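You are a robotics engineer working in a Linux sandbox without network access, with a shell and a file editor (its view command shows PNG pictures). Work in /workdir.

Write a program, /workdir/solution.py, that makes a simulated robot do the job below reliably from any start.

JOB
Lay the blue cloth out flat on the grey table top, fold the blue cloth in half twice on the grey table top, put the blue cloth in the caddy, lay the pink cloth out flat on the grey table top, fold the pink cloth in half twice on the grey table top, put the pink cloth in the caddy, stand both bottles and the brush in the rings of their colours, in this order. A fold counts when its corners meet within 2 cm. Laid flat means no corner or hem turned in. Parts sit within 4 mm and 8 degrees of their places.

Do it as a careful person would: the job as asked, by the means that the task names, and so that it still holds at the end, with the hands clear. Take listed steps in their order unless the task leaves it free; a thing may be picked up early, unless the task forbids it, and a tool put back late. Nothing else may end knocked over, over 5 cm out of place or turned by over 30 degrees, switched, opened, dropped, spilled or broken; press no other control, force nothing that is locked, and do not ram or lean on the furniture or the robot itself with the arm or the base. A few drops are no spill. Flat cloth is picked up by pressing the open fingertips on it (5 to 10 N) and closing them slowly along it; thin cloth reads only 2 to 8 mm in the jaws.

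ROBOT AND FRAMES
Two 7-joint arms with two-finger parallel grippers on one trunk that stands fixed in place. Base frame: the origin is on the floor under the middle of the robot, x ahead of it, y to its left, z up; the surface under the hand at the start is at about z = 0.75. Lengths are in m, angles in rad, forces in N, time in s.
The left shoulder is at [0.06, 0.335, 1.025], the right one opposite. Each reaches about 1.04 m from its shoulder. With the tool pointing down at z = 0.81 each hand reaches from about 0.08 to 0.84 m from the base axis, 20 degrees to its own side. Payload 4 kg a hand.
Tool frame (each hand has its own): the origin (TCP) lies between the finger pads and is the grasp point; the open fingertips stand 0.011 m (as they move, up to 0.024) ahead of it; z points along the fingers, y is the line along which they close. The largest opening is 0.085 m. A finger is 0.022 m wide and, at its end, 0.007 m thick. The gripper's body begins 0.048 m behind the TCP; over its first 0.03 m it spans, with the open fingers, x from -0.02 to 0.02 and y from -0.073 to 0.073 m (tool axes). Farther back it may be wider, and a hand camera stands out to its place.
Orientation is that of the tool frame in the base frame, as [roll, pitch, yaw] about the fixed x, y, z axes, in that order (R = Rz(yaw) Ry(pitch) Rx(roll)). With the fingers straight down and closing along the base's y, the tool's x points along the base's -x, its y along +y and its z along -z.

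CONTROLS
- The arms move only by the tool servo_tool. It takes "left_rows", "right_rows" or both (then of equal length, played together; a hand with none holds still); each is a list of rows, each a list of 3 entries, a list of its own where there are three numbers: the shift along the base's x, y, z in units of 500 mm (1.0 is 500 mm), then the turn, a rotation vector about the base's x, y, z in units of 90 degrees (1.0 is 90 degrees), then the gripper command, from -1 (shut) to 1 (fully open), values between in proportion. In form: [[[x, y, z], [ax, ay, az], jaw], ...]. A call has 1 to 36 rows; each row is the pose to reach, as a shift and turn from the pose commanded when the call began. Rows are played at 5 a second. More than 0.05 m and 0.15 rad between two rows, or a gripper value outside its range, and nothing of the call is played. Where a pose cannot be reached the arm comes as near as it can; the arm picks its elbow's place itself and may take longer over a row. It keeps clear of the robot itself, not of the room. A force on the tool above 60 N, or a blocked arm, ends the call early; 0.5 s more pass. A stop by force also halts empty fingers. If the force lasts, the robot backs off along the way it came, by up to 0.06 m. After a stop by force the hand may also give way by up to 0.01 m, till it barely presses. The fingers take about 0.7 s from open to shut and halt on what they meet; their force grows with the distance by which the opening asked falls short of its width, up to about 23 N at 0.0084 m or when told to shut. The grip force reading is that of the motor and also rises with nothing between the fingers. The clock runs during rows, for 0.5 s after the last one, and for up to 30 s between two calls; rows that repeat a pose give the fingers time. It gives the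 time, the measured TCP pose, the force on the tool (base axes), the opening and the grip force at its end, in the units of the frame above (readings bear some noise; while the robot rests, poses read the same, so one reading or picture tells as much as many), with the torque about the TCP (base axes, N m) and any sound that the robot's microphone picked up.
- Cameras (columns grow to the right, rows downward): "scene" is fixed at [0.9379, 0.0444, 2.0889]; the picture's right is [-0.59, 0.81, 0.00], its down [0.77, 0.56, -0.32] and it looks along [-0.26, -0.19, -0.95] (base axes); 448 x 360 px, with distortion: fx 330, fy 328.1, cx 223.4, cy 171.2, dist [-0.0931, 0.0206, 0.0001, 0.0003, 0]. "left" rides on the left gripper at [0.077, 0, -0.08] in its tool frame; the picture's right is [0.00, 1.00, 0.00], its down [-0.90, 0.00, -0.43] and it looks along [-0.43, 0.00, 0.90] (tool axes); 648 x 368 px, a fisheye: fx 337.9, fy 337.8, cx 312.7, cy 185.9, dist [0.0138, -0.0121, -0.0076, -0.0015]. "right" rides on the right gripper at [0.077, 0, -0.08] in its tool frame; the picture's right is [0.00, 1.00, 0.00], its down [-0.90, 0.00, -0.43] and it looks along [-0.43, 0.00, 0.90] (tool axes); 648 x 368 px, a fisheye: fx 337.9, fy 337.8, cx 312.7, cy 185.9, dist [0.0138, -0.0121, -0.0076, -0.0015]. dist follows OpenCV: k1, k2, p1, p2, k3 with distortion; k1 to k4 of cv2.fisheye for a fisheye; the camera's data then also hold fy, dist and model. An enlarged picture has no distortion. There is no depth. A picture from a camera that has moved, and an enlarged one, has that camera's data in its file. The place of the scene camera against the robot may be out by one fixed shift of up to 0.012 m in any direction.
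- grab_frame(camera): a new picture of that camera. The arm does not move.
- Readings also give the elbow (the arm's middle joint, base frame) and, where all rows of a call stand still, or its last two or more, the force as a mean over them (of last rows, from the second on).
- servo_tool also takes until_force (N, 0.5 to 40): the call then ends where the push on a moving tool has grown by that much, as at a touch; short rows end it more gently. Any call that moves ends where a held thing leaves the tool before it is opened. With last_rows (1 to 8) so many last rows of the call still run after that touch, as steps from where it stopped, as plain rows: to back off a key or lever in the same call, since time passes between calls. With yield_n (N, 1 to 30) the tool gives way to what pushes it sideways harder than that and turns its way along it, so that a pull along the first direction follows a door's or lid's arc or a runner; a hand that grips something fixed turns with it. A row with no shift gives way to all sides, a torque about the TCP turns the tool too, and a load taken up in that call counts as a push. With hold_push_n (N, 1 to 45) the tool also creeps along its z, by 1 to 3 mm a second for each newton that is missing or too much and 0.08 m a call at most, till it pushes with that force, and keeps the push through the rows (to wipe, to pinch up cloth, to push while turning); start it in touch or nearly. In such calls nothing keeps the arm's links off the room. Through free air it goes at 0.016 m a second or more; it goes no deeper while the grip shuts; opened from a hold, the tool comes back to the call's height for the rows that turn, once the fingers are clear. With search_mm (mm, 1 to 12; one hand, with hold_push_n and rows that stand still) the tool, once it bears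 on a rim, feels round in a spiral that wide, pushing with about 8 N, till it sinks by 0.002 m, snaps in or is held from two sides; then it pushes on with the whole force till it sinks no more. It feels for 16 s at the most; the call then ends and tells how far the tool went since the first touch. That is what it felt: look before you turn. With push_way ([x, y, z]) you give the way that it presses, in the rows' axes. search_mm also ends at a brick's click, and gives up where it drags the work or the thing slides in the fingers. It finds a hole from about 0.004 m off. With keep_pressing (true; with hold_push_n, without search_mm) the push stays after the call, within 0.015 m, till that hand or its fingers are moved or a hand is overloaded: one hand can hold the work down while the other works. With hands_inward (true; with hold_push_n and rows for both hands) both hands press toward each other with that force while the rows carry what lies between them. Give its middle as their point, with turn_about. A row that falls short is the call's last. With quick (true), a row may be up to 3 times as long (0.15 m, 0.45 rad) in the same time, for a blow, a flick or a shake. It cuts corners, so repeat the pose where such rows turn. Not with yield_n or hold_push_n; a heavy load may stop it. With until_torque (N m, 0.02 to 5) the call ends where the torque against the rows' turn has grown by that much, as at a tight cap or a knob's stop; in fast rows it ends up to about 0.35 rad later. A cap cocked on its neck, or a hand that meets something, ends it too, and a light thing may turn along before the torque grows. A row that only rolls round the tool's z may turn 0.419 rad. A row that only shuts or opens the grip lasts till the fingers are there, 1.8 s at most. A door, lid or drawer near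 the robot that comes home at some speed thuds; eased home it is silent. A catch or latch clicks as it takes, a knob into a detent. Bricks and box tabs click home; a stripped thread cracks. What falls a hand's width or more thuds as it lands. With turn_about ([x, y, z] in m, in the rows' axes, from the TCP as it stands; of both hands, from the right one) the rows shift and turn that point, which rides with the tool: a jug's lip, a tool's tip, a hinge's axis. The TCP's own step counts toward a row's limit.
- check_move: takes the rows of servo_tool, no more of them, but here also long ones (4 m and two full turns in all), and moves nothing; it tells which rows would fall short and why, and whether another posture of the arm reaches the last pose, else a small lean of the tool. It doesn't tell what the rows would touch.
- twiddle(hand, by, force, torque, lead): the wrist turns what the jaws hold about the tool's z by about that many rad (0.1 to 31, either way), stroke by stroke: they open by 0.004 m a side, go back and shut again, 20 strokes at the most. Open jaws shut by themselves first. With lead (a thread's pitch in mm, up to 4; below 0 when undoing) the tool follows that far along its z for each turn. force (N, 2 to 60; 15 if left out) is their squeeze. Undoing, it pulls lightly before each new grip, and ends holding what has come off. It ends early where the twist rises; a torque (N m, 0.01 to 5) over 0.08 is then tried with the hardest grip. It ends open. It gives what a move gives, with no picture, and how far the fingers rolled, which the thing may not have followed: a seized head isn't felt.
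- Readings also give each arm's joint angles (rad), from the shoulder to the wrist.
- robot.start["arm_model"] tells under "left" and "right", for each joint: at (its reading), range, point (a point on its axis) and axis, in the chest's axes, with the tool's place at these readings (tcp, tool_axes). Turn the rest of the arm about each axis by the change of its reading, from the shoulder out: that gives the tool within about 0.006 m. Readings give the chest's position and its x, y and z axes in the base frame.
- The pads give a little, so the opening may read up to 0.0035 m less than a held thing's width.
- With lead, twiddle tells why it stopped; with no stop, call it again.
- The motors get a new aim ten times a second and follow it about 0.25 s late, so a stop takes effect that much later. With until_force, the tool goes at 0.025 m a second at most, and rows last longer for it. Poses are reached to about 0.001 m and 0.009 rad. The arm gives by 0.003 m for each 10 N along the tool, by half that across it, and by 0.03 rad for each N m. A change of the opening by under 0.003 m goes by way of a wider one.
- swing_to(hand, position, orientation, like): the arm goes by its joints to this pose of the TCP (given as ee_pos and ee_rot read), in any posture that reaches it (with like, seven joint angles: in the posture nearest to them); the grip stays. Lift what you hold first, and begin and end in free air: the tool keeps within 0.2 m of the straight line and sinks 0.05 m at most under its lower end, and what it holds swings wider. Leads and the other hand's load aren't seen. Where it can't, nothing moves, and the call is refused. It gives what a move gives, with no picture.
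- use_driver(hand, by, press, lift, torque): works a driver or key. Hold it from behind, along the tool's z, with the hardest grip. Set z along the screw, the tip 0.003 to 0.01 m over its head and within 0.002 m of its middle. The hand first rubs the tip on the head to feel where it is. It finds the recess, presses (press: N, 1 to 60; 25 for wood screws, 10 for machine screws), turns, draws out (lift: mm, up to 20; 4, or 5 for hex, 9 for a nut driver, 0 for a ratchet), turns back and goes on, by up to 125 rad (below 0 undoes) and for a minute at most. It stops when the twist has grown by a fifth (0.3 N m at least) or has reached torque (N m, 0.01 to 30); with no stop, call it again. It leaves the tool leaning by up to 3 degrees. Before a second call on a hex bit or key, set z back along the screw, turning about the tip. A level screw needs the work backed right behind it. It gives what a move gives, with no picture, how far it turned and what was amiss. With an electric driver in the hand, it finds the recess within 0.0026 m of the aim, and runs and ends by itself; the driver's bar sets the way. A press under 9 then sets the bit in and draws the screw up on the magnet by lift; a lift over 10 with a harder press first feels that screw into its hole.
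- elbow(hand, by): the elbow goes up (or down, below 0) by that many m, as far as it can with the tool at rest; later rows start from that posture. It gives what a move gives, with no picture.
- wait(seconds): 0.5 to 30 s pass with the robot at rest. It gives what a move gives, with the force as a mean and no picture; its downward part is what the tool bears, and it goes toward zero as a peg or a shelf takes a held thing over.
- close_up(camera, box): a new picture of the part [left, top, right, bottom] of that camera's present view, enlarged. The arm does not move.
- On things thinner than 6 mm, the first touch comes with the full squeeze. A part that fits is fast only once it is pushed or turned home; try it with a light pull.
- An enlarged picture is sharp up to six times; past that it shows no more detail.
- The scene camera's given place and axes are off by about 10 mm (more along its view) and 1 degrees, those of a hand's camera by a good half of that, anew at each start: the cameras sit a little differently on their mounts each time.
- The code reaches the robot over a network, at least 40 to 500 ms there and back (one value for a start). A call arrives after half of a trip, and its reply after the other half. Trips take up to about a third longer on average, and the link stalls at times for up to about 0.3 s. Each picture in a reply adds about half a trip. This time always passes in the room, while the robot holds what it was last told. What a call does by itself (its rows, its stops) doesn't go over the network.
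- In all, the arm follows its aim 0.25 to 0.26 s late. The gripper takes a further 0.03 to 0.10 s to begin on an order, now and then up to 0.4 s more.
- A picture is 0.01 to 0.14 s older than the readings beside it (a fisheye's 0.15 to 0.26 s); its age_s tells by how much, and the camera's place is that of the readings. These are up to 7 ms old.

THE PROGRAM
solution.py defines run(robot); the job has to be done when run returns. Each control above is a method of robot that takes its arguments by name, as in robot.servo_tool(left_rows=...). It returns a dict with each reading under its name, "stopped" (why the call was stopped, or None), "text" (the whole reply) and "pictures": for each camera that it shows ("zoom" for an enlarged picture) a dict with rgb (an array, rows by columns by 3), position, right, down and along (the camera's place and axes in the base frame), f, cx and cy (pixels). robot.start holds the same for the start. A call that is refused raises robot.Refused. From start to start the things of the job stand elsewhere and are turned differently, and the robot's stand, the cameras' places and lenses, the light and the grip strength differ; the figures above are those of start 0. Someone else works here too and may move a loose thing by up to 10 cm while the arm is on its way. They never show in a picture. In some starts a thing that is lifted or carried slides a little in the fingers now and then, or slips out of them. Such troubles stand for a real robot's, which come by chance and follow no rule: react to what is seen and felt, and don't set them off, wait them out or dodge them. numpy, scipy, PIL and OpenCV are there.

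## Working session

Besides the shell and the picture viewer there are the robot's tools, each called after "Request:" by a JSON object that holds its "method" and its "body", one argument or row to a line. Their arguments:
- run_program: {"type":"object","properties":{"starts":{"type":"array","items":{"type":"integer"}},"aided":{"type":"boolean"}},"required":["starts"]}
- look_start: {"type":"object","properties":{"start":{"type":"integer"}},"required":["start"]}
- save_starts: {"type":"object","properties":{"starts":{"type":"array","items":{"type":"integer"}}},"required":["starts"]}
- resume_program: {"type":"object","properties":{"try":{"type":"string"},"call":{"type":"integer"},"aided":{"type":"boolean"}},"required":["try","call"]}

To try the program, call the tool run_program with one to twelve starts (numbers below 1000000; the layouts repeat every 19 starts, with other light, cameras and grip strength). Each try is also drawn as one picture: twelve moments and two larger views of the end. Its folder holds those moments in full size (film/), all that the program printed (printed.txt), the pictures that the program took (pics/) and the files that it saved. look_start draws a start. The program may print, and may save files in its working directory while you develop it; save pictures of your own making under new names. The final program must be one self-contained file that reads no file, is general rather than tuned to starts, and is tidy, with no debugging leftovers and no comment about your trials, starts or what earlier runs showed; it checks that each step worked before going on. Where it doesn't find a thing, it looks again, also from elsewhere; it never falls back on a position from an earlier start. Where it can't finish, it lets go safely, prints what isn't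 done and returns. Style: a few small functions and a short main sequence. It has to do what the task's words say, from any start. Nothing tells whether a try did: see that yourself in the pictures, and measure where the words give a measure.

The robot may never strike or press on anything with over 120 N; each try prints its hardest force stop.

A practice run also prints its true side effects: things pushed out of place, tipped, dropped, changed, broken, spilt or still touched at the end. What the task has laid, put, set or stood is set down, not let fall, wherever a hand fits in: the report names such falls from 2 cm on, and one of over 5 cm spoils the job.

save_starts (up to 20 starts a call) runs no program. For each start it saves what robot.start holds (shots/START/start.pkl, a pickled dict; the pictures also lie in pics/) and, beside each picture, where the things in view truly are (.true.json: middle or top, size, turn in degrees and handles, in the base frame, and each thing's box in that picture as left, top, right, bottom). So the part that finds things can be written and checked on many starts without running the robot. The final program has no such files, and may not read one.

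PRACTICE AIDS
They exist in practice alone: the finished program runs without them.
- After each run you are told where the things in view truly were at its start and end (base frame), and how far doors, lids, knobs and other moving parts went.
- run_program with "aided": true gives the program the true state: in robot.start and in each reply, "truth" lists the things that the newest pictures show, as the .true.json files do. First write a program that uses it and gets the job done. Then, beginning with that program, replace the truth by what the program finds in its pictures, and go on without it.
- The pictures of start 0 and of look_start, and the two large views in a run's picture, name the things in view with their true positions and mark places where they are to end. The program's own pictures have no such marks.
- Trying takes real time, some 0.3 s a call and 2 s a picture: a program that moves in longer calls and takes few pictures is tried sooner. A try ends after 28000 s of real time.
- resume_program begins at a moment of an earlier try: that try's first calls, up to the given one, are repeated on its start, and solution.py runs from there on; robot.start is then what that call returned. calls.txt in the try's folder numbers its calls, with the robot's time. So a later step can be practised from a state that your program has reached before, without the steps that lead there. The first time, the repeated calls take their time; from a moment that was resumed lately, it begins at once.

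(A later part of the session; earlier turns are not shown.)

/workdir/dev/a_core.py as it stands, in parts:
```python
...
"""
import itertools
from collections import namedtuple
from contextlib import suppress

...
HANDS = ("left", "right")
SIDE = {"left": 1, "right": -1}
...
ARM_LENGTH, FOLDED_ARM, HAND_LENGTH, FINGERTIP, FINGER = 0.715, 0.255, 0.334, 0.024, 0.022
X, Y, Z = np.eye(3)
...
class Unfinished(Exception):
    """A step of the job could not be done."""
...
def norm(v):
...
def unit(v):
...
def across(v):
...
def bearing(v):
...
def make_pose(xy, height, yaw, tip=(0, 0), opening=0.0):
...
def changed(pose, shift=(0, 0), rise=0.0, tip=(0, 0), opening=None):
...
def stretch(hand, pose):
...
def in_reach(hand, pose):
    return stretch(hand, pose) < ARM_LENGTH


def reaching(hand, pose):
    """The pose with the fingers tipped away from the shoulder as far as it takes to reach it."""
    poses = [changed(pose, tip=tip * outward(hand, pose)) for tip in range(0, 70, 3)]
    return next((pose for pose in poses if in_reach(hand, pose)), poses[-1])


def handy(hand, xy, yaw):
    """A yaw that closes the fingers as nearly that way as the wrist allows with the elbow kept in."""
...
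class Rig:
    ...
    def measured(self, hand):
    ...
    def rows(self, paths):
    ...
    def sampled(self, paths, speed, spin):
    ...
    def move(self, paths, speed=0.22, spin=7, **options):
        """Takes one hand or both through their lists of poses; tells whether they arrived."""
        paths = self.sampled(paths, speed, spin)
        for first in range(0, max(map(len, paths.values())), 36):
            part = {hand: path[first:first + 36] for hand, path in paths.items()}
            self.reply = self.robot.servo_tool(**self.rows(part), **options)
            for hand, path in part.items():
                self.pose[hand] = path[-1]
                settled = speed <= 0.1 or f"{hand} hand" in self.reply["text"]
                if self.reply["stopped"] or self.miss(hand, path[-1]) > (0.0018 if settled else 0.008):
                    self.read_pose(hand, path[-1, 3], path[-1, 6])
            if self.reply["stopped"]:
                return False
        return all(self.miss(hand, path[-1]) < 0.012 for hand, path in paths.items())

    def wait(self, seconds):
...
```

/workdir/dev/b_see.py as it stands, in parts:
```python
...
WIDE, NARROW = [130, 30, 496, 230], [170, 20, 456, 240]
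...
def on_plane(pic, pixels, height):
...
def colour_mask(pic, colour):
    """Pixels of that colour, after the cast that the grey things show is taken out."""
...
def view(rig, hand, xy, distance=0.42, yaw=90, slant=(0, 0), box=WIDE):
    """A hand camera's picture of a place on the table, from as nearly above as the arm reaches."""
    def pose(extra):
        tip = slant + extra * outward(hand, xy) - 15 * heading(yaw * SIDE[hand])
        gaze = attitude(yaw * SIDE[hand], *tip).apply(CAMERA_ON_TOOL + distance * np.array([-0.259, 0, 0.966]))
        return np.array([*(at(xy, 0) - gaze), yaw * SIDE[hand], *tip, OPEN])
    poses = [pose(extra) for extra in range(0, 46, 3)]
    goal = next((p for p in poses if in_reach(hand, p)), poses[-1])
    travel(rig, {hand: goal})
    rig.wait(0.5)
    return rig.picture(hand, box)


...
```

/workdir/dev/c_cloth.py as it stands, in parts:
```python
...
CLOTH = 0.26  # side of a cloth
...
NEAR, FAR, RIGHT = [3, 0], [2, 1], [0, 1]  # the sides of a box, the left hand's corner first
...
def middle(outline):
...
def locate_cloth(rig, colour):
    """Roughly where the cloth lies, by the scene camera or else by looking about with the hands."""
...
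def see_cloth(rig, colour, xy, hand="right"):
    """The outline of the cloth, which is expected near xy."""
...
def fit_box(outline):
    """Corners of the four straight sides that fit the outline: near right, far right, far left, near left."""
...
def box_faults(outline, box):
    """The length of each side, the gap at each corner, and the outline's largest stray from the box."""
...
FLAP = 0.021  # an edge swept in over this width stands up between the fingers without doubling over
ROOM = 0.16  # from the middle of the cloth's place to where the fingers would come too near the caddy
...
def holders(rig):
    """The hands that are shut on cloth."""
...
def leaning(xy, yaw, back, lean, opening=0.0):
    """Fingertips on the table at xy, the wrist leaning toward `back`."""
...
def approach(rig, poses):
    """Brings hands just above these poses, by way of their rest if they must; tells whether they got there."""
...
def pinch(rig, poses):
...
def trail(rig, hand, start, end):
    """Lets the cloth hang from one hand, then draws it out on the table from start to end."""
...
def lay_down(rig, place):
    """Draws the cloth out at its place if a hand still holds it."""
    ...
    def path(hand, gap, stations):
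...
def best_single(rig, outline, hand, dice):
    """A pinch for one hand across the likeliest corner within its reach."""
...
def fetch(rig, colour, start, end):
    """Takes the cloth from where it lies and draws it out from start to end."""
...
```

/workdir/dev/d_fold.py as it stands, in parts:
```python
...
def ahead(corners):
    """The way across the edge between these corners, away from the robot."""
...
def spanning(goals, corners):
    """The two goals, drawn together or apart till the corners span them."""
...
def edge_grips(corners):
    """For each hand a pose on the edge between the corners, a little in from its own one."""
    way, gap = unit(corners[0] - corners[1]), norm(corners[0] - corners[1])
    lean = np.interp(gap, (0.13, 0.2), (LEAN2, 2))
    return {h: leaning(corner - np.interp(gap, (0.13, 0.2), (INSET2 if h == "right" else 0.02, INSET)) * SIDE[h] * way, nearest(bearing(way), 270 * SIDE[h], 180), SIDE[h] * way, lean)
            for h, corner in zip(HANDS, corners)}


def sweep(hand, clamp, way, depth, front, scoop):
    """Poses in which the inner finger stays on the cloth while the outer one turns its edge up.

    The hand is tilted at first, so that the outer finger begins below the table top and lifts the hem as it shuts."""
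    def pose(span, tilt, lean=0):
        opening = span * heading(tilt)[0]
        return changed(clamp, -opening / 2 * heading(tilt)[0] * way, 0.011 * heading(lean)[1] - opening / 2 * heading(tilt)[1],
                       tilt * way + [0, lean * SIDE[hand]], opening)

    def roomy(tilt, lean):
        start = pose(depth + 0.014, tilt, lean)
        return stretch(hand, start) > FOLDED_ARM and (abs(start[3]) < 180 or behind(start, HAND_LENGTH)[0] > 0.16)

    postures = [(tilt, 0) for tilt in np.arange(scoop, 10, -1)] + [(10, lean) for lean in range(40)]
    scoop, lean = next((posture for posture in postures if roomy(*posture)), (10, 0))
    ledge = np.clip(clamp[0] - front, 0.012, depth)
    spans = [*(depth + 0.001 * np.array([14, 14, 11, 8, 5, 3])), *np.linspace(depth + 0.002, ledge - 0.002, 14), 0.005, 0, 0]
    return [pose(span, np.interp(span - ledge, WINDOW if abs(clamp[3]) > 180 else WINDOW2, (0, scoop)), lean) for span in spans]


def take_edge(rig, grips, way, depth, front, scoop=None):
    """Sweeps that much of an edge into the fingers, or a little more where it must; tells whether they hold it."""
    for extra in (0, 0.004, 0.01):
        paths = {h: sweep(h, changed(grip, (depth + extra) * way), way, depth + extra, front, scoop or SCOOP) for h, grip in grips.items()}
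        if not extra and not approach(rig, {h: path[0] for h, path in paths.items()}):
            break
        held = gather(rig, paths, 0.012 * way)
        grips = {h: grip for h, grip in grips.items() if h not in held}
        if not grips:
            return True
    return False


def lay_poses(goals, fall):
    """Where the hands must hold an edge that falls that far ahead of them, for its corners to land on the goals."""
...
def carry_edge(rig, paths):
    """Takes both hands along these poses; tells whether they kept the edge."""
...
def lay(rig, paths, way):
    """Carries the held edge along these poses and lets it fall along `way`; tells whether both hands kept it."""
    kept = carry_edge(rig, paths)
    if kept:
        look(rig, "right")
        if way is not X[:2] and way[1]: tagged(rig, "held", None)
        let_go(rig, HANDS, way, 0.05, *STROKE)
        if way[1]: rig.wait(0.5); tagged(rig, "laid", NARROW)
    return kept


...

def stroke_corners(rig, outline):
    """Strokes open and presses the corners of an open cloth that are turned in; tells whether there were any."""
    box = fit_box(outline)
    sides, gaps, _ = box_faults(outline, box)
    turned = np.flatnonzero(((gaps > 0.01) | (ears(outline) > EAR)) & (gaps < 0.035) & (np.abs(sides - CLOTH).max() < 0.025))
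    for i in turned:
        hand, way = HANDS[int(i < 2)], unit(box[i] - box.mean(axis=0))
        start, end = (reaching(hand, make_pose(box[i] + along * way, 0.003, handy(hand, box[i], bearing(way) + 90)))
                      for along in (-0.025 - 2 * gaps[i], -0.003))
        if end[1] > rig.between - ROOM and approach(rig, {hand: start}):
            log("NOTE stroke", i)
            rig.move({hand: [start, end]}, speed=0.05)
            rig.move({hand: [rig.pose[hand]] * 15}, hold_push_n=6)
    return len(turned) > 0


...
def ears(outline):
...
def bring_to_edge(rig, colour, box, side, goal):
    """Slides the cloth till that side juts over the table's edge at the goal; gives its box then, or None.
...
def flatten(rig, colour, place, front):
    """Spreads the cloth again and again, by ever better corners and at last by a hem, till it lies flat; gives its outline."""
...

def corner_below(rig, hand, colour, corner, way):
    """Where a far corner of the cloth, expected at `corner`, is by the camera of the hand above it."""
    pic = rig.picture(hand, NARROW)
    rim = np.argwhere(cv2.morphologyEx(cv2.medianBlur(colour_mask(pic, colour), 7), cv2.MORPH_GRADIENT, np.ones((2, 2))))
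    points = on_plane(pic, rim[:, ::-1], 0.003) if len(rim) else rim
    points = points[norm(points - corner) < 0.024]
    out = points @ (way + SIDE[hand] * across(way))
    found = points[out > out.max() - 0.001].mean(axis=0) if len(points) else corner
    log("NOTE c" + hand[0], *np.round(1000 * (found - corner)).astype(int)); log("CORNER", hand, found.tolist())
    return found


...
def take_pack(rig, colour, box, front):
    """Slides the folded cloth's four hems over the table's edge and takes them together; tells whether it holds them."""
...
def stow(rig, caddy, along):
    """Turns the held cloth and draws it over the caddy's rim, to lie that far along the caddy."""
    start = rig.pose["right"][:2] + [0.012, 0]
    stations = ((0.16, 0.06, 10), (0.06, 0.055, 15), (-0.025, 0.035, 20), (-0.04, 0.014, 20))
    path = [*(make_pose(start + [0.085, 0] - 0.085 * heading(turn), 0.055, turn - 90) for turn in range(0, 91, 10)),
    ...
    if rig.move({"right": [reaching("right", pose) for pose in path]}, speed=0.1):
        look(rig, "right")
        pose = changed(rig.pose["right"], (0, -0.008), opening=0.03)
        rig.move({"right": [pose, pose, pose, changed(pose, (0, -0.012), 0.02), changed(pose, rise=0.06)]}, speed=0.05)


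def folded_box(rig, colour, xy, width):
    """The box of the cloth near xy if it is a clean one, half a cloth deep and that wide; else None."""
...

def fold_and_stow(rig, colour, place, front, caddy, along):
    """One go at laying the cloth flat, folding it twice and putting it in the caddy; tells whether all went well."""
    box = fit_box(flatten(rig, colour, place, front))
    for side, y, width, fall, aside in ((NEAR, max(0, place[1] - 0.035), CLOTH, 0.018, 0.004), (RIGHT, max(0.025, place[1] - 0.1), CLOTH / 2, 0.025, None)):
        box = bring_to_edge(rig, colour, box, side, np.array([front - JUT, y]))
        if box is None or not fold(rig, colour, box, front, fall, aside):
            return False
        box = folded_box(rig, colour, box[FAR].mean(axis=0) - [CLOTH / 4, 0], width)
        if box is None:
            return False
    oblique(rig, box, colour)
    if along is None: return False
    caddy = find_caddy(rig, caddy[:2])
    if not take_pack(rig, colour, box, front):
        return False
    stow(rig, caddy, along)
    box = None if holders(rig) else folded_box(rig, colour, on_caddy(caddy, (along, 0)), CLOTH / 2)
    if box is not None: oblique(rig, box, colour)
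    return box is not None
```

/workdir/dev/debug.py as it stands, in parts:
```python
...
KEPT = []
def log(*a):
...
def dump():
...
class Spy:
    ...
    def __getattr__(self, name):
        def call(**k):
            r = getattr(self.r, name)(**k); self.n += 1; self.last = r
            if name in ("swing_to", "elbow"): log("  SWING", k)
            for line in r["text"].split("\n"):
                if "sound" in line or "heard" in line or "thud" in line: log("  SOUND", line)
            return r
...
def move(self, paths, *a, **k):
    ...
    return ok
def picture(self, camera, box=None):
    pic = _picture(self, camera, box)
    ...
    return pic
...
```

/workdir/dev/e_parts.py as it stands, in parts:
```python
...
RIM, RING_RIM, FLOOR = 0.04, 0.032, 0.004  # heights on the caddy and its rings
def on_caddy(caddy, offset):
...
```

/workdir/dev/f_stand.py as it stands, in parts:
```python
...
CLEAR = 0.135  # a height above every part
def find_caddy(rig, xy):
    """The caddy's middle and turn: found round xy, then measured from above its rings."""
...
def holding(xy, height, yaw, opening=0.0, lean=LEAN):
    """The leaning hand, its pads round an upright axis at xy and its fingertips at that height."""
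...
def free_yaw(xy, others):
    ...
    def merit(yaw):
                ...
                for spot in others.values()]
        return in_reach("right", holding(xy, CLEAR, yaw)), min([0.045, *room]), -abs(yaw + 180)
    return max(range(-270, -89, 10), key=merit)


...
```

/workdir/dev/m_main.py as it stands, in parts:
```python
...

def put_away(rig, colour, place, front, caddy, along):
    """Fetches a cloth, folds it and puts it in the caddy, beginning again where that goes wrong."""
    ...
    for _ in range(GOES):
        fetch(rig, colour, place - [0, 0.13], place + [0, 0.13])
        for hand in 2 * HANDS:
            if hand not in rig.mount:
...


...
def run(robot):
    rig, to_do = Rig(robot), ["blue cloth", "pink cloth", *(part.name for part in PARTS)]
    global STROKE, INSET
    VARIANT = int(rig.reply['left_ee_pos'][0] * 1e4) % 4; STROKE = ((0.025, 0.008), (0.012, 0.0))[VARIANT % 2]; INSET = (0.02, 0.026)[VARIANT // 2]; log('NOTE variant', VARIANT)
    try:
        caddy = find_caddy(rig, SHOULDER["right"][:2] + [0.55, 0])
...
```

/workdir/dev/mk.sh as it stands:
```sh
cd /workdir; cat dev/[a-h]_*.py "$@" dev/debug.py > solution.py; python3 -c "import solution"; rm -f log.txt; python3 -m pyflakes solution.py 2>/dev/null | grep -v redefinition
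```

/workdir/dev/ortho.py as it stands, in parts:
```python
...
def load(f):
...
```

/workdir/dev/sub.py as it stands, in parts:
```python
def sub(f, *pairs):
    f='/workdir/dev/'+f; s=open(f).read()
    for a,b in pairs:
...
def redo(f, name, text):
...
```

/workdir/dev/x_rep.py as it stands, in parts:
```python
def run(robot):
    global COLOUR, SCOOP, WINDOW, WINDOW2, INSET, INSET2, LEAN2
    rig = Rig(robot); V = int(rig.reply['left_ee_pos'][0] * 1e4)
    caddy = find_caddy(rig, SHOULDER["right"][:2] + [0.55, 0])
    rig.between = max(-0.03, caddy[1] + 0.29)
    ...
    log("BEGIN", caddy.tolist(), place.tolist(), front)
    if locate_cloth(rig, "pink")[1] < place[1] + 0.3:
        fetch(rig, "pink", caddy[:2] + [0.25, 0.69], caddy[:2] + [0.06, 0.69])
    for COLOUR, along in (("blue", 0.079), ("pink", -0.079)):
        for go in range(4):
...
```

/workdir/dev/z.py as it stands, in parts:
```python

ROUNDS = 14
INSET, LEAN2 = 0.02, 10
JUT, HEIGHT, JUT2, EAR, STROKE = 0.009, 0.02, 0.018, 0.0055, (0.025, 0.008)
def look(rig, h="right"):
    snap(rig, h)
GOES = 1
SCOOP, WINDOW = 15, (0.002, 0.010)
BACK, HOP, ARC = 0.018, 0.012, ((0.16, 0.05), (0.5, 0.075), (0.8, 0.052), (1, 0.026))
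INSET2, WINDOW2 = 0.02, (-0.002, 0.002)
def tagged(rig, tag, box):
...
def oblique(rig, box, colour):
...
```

```bash
cd /workdir; mkdir -p dev/old/v078; cp dev/[a-h]_*.py dev/m_main.py dev/z.py dev/x_rep.py dev/old/v078/
cat > /tmp/e1.py <<'EOF'
import sys; sys.path.insert(0,'/workdir/dev')
from sub import *
sub('a_core.py',("import itertools\n","import itertools\nimport re\n"),
("""    return stretch(hand, pose) < ARM_LENGTH
""","""    return FOLDED_ARM < stretch(hand, pose) < ARM_LENGTH
"""),
("return next((pose for pose in poses if in_reach(hand, pose)), poses[-1])","return next((pose for pose in poses if stretch(hand, pose) < ARM_LENGTH), poses[-1])"),
("goal = next((p for p in poses if in_reach(hand, p)), poses[-1])","goal = next((p for p in poses if stretch(hand, p) < ARM_LENGTH), poses[-1])"),
('''        """Takes one hand or both through their lists of poses; tells whether they arrived."""
        paths = self.sampled(paths, speed, spin)
        for first in range(0, max(map(len, paths.values())), 36):
            part = {hand: path[first:first + 36] for hand, path in paths.items()}
            self.reply = self.robot.servo_tool(**self.rows(part), **options)
''','''        """Takes one hand or both through their lists of poses; tells whether they arrived.

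        Fingers that press on cloth go on if some of it slips from between them."""
        paths, done = self.sampled(paths, speed, spin), 0
        while done < max(map(len, paths.values())):
            part = {hand: path[done:done + 36] for hand, path in paths.items()}
            self.reply = self.robot.servo_tool(**self.rows(part), **options)
            stop = self.reply["stopped"]
'''),
('''                if self.reply["stopped"] or self.miss''','''                if stop or self.miss'''),
('''            if self.reply["stopped"]:
                return False
''','''            if stop and not ("hold_push_n" in options and "left the tool" in stop):
                return False
            done += int(re.search(r"\\d+", stop + " 36")[0]) if stop else 36
'''),
('''    def picture(self''','''    def raise_elbow(self, hand):
        with suppress(self.robot.Refused):
            self.reply = self.robot.elbow(hand=hand, by=0.15)

    def picture(self'''))
redo('c_cloth.py','fetch','''
def pick_cloth(rig, colour):
    """Pinches the cloth where it lies, the elbow kept up and away from the wall; gives the hand that holds it."""
    random = np.random.default_rng(0)
    xy = locate_cloth(rig, colour)
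    hand = "left" if xy[1] > rig.between - ROOM else "right"
    for attempt in range(6):
        rig.raise_elbow(hand)
        outline = see_cloth(rig, colour, xy, hand)
        xy, poses = middle(outline), best_single(rig, outline, hand, lambda: random.normal(0, 0.2 * attempt))
        rig.raise_elbow(hand)
        if poses and pinch(rig, poses):
            return hand
    raise Unfinished(f"the {colour} cloth could not be picked up")
''')
sub('f_stand.py',("return in_reach(\"right\", holding(xy, CLEAR, yaw)), min","return all(in_reach(\"right\", holding(xy, height, yaw)) for height in (RIM, CLEAR)), min"),
("range(-270, -89, 10)","range(-290, -69, 10)"))
sub('d_fold.py',
("""    lean = np.interp(gap, (0.13, 0.2), (LEAN2, 2))
    return {h: leaning(corner - np.interp(gap, (0.13, 0.2), (INSET2 if h == "right" else 0.02, INSET)) * SIDE[h] * way, nearest""","""    lean = np.interp(gap, (0.13, 0.2), (10, 2))
    return {h: leaning(corner - INSET * SIDE[h] * way, nearest"""),
("""    spans = [*(depth + 0.001 * np.array([14, 14, 11, 8, 5, 3])), *np.linspace(depth + 0.002, ledge - 0.002, 14), 0.005, 0, 0]
    return [pose(span, np.interp(span - ledge, WINDOW if abs(clamp[3]) > 180 else WINDOW2, (0, scoop)), lean) for span in spans]
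""","""    spans = [*(depth + 0.001 * np.array([14, 14, 11, 8, 5])), *np.linspace(depth + 0.003, ledge - 0.002, 9 if abs(clamp[3]) > 180 else 15), 0.005, 0, 0]
    knots = (ledge - 0.002, ledge + 0.002, depth + 0.003), (0, 9 if abs(clamp[3]) > 180 else scoop, scoop)
    return [pose(span, np.interp(span, *knots), lean) for span in spans]
"""),
("scoop or SCOOP)","scoop or SCOOP[h])"),
("""        look(rig, "right")
        if way is not X[:2] and way[1]: tagged(rig, "held", None)
""","""        if way[1]: look(rig, "right")  # dbg
"""),
("""        if way[1]: rig.wait(0.5); tagged(rig, "laid", NARROW)""","""        if way[1]: rig.wait(0.5); tagged(rig, "laid", NARROW)  # dbg"""),
("""        look(rig, "right")
        pose = changed""","""        pose = changed"""),
)
redo('d_fold.py','stroke_corners','''
def stroke_corner(rig, box, i, length, height):
    """Strokes a corner of the cloth outward and presses it down."""
    hand, way = HANDS[int(i < 2)], unit(unit(box[i] - box[i - 1]) + unit(box[i] - box[i - 3]))
    start, end = (reaching(hand, make_pose(box[i] - along * way, height, handy(hand, box[i], bearing(way) + 90)))
                  for along in (length, 0.003))
    if end[1] > rig.between - ROOM and approach(rig, {hand: start}):
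        log("NOTE stroke", i)
        rig.move({hand: [start, end]}, speed=0.05)
        rig.move({hand: [rig.pose[hand]] * 15}, hold_push_n=6)


def stroke_corners(rig, outline):
    """Strokes open the corners of an open cloth that are turned in; tells whether there were any."""
    box = fit_box(outline)
    sides, gaps, _ = box_faults(outline, box)
    turned = np.flatnonzero(((gaps > 0.01) | (ears(outline) > EAR)) & (gaps < 0.035) & (np.abs(sides - CLOTH).max() < 0.025))
    for i in turned:
        stroke_corner(rig, box, i, 0.025 + 2 * gaps[i], 0.003)
    return len(turned) > 0
''')
redo('d_fold.py','corner_below','''
def side_below(rig, hand, colour, corner, way):
    """Both ends of the cloth's side below a folding hand: the far corner, expected at `corner`, and the fold."""
    def end(expected, outward):
        near = points[norm(points - expected) < 0.026]
        out = near @ (outward + SIDE[hand] * across(way))
        return near[out > out.max() - 0.001].mean(axis=0) if len(near) else expected

    pic = rig.picture(hand)
    KEPT[-1].update(tag="held", colour=colour, tip=rig.measured(hand)[0]); dump()  # dbg
    rim = np.argwhere(cv2.morphologyEx(cv2.medianBlur(colour_mask(pic, colour), 3), cv2.MORPH_GRADIENT, np.ones((2, 2))))
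    points = on_plane(pic, rim[:, ::-1], 0.003) if len(rim) else rim
    corner = end(corner, way)
    log("CORNER", hand, corner.tolist())
    return corner, end(corner - (CLOTH / 2 + 0.005) * way, -way)
''')
redo('d_fold.py','fold','''
def fold(rig, colour, box, front, first):
    """Lays the near side, which juts over the table's edge, on the far one; tells whether the hands kept it.

    Where the lower half turns out short, the fingers hold more of the upper one, and stop earlier."""
    if not take_edge(rig, edge_grips(box[NEAR]), ahead(box[NEAR]), FLAP, front):
        return False
    fall = 0.018 if first else 0.025
    far, way, ends = box[FAR], ahead(box[FAR]), lay_poses(spanning(box[FAR], box[NEAR]), fall + BACK)
    paths = {h: [changed(rig.pose[h] + share * (ends[h] - rig.pose[h]), rise=rise) for share, rise in ARC] for h in HANDS}
    for _ in range(4):
        if not carry_edge(rig, paths):
            return False
        rig.wait(0.5)
        far, bend = np.stack([side_below(rig, h, colour, corner, way) for h, corner in zip(HANDS, far)], axis=1)
        goals = spanning(far, box[NEAR])
        ends = lay_poses(goals + (0.004 * across(way) if first else far[1] - goals[1]), fall)
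        for h, lower_half in zip(HANDS, (far - bend) @ way):
            spare = (ends[h] - rig.pose[h])[:2] @ way - 2 * (lower_half - LEAST_HALF)
            log("HALF", h, "%.0f %.0f %.0f" % (1000 * lower_half, 1000 * (ends[h] - rig.pose[h])[:2] @ way, 1000 * spare))
            ends[h] = changed(ends[h], -first * np.clip(spare, 0, BACK) * way)
        if max(norm((ends[h] - rig.pose[h])[:3]) for h in HANDS) < 0.005:
            return lay(rig, {h: [ends[h]] for h in HANDS}, way)
        paths = {h: [changed(ends[h], -0.005 * way, HOP), ends[h]] for h in HANDS}
    return lay(rig, paths, way)
''')
redo('d_fold.py','fold_and_stow','''
def fold_and_stow(rig, colour, place, front, caddy, along):
    """One go at laying the cloth flat, folding it twice and putting it in the caddy; tells whether all went well."""
    box = fit_box(flatten(rig, colour, place, front))
    for side, y, width in ((NEAR, max(0, place[1] - 0.035), CLOTH), (RIGHT, max(0.025, place[1] - 0.1), CLOTH / 2)):
        box = bring_to_edge(rig, colour, box, side, np.array([front - JUT, y]))
        if box is None or not fold(rig, colour, box, front, side == NEAR):
            return False
        box = folded_box(rig, colour, box[FAR].mean(axis=0) - [CLOTH / 4, 0], width)
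        if box is None:
            return False
        if side == RIGHT: oblique(rig, box, colour)  # dbg
        for i in FAR if side == NEAR else [1]:
            stroke_corner(rig, box, i, 0.04, 0.007 if side == NEAR else 0.01)
        box = folded_box(rig, colour, box.mean(axis=0), width)
        if box is None:
            return False
    oblique(rig, box, colour)  # dbg
    caddy = find_caddy(rig, caddy[:2])
    if not take_pack(rig, colour, box, front):
        return False
    stow(rig, caddy, along)
    box = None if holders(rig) else folded_box(rig, colour, on_caddy(caddy, (along, 0)), CLOTH / 2)
    if box is not None: oblique(rig, box, colour)  # dbg
    return box is not None
''')
sub('m_main.py',("""    global COLOUR
    COLOUR = colour
""","""    global COLOUR; COLOUR = colour  # dbg
"""),("""        fetch(rig, colour, place - [0, 0.13], place + [0, 0.13])
""","""        pick_cloth(rig, colour)
        lay_down(rig, place)
"""),("""    global STROKE, INSET
    VARIANT = int(rig.reply['left_ee_pos'][0] * 1e4) % 4; STROKE = ((0.025, 0.008), (0.012, 0.0))[VARIANT % 2]; INSET = (0.02, 0.026)[VARIANT // 2]; log('NOTE variant', VARIANT)
""","""    global INSET; VARIANT = int(rig.reply['left_ee_pos'][0] * 1e4) % 2; INSET = (0.02, 0.015)[VARIANT]; log('NOTE variant', VARIANT)  # dbg
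"""),("""        if locate_cloth(rig, "pink")[1] < place[1] + 0.3:
            fetch(rig, "pink", caddy[:2] + [0.25, 0.69], caddy[:2] + [0.06, 0.69])
""","""        make_room(rig, "pink", place, caddy)
"""),("""def put_away(""",'''def make_room(rig, colour, place, caddy):
    """Draws a cloth aside, toward the wall, if it lies where the other one is to be folded."""
    for _ in range(2):
        if locate_cloth(rig, colour)[1] > place[1] + 0.3:
            break
        if pick_cloth(rig, colour) == "left":
            return trail(rig, "left", caddy[:2] + [0.25, 0.68], caddy[:2] + [0.06, 0.68])
        lay_down(rig, place)


def put_away('''))
sub('z.py',("ROUNDS = 14","ROUNDS = 20"),("GOES = 1","GOES = 1\nLEAST_HALF = 0.124"),("SCOOP, WINDOW = 15, (0.002, 0.010)",'SCOOP = {"left": 15, "right": 28}'),("(0.8, 0.052), (1, 0.026))","(0.8, 0.052), (0.97, 0.028), (1, 0.016))"))
sub('debug.py',('''if "sound" in line or''','''if "leant" in line or "sound" in line or'''),('''log("  SWING", k)''','''log("  SWING", k, r[k["hand"] + "_elbow"])'''))
EOF
python3 /tmp/e1.py; sh dev/mk.sh dev/z.py dev/m_main.py; grep -n "in_reach" dev/[a-h]_*.py | cut -c1-170; cat dev/ortho.py | head -30
```

```text
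dev/a_core.py:92:def in_reach(hand, pose):
dev/a_core.py:99:    return next((pose for pose in poses if in_reach(hand, pose)), poses[-1])
dev/b_see.py:63:    goal = next((p for p in poses if in_reach(hand, p)), poses[-1])
dev/c_cloth.py:217:        lean = next((lean for lean in range(8, 26, 2) if in_reach(hand, pose(hand, gap, lean, far + 0.04, 0.04, 0))), 26)
dev/f_stand.py:45:        return in_reach("right", holding(xy, CLEAR, yaw)), min([0.045, *room]), -abs(yaw + 180)
import sys,glob,pickle,cv2,numpy as np,os
def load(f):
    p=pickle.load(open(f,'rb')); p['rgb']=cv2.imdecode(p['png'],1)[...,::-1].copy(); return p
def proj(p,P):
    d=P-p['position']; z=d@p['along']
    return np.stack([p['cx']+p['f']*(d@p['right'])/z,p['cy']+p['f']*(d@p['down'])/z],-1)
def ortho(p,n=360,span=0.5):
    h,w=p['rgb'].shape[:2]
    d=p['along']+p['right']*(w/2-p['cx'])/p['f']+p['down']*(h*0.45-p['cy'])/p['f']
    c=p['position']+d*(0.752-p['position'][2])/d[2]
    if 'centre' in p: c=p['centre']
    g=(np.arange(n)-n/2)*span/n
    P=np.stack(np.broadcast_arrays(c[0]-g[:,None],c[1]-g[None,:],0.752),-1)
    m=cv2.remap(cv2.GaussianBlur(p['rgb'][...,::-1],(0,0),0.6),proj(p,P).astype(np.float32),None,cv2.INTER_LINEAR)
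    px=lambda q:(int(round((c[1]-q[1])*n/span+n/2)),int(round((c[0]-q[0])*n/span+n/2)))
    for t in p.get('truth') or []:
        for i,q in enumerate(t.get('own_corners',[])):
            cv2.circle(m,px(q),3,(0,255,255),1); cv2.putText(m,str(i),px(q),0,0.4,(0,255,255),1)
    for q in p.get('marks',[]):
        cv2.drawMarker(m,px(q),(0,255,0),cv2.MARKER_CROSS,9)
    return m
if __name__=='__main__':
    cols,n=int(sys.argv[1]),int(sys.argv[2]); ims=[]
    for f in sys.argv[3:]:
        m=ortho(load(f),n); cv2.putText(m,f.split('start')[-1][:-4],(3,12),0,0.45,(0,255,0),1); ims.append(m)
    ims+=[ims[0]*0]*(-len(ims)%cols)
    cv2.imwrite('/workdir/pics/m.png',np.vstack([np.hstack(ims[i:i+cols]) for i in range(0,len(ims),cols)]))Traceback (most recent call last):
  File "/tmp/e1.py", line 3, in <module>
    sub('a_core.py',("import itertools\n","import itertools\nimport re\n"),
    ~~~^^^^^^^^^^^^^^^^^^^^^^^^^^^^^^^^^^^^^^^^^^^^^^^^^^^^^^^^^^^^^^^^^^^^
    ("""    return stretch(hand, pose) < ARM_LENGTH
    ^^^^^^^^^^^^^^^^^^^^^^^^^^^^^^^^^^^^^^^^^^^^^^^
    ...<28 lines>...
    
    
        def picture(self'''))
        ^^^^^^^^^^^^^^^^^^^^^
  File "/workdir/dev/sub.py", line 4, in sub
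    assert a in s, (f,a)
           ^^^^^^
AssertionError: ('/workdir/dev/a_core.py', 'goal = next((p for p in poses if in_reach(hand, p)), poses[-1])')
```

```bash
cd /workdir; python3 - <<'EOF'
s=open('/tmp/e1.py').read()
l='''("goal = next((p for p in poses if in_reach(hand, p)), poses[-1])","goal = next((p for p in poses if stretch(hand, p) < ARM_LENGTH), poses[-1])"),\n'''
s=s.replace(l,'')+"sub('b_see.py',"+l+")\n"
open('/tmp/e1.py','w').write(s)
EOF
python3 /tmp/e1.py; sh dev/mk.sh dev/z.py dev/m_main.py
cat > /tmp/t.py <<'EOF'
import sys; sys.path.insert(0,'/workdir/dev'); sys.path.insert(0,'/workdir')
from ortho import *
import os; os.chdir('/tmp')
import solution as S
from solution import *
S.dump=lambda:None; S.KEPT.append({})
class R:
    def picture(s,h): return s.p
    def measured(s,h): return [0]
E=[]
for d in sorted(glob.glob(f'/workdir/runs/078*')):
    for f in sorted(glob.glob(d+'/k*.pkl')):
        p=pickle.load(open(f,'rb'))
        if p.get('tag')!='held': continue
        r=R(); r.p=p=load(f); h=p['camera']
        c=np.array([t for t in p['truth'] if t['name']==p['colour']+' cloth'][0]['own_corners'])
        if np.ptp(c[:,1])<0.18: continue
        mine=c[np.abs(c[:,1]-p['tip'][1])<0.1]; b=mine[np.argmin(mine[:,2])]
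        a,e=side_below(r,h,p['colour'],b[:2]+[0.004,-0.004],np.array([1.,0]))
        E.append([*(1000*(a-b[:2])*[1,SIDE[h]]),1000*(a-e)[0]])
E=np.array(E); print(len(E),E.mean(0).round(1),E.std(0).round(1)); print(E[np.abs(E[:,:2]).max(1)>4].round(0))
EOF
python3 /tmp/t.py
```

```text
80 [ -0.5  -1.  127.7] [1.  1.8 5.6]
[[ -4.   5. 116.]
 [ -1.  -7. 123.]
 [  0.  -6. 127.]
 [  1.  -4. 125.]
 [  2.  -6. 129.]
 [  0.  -4. 119.]]
```

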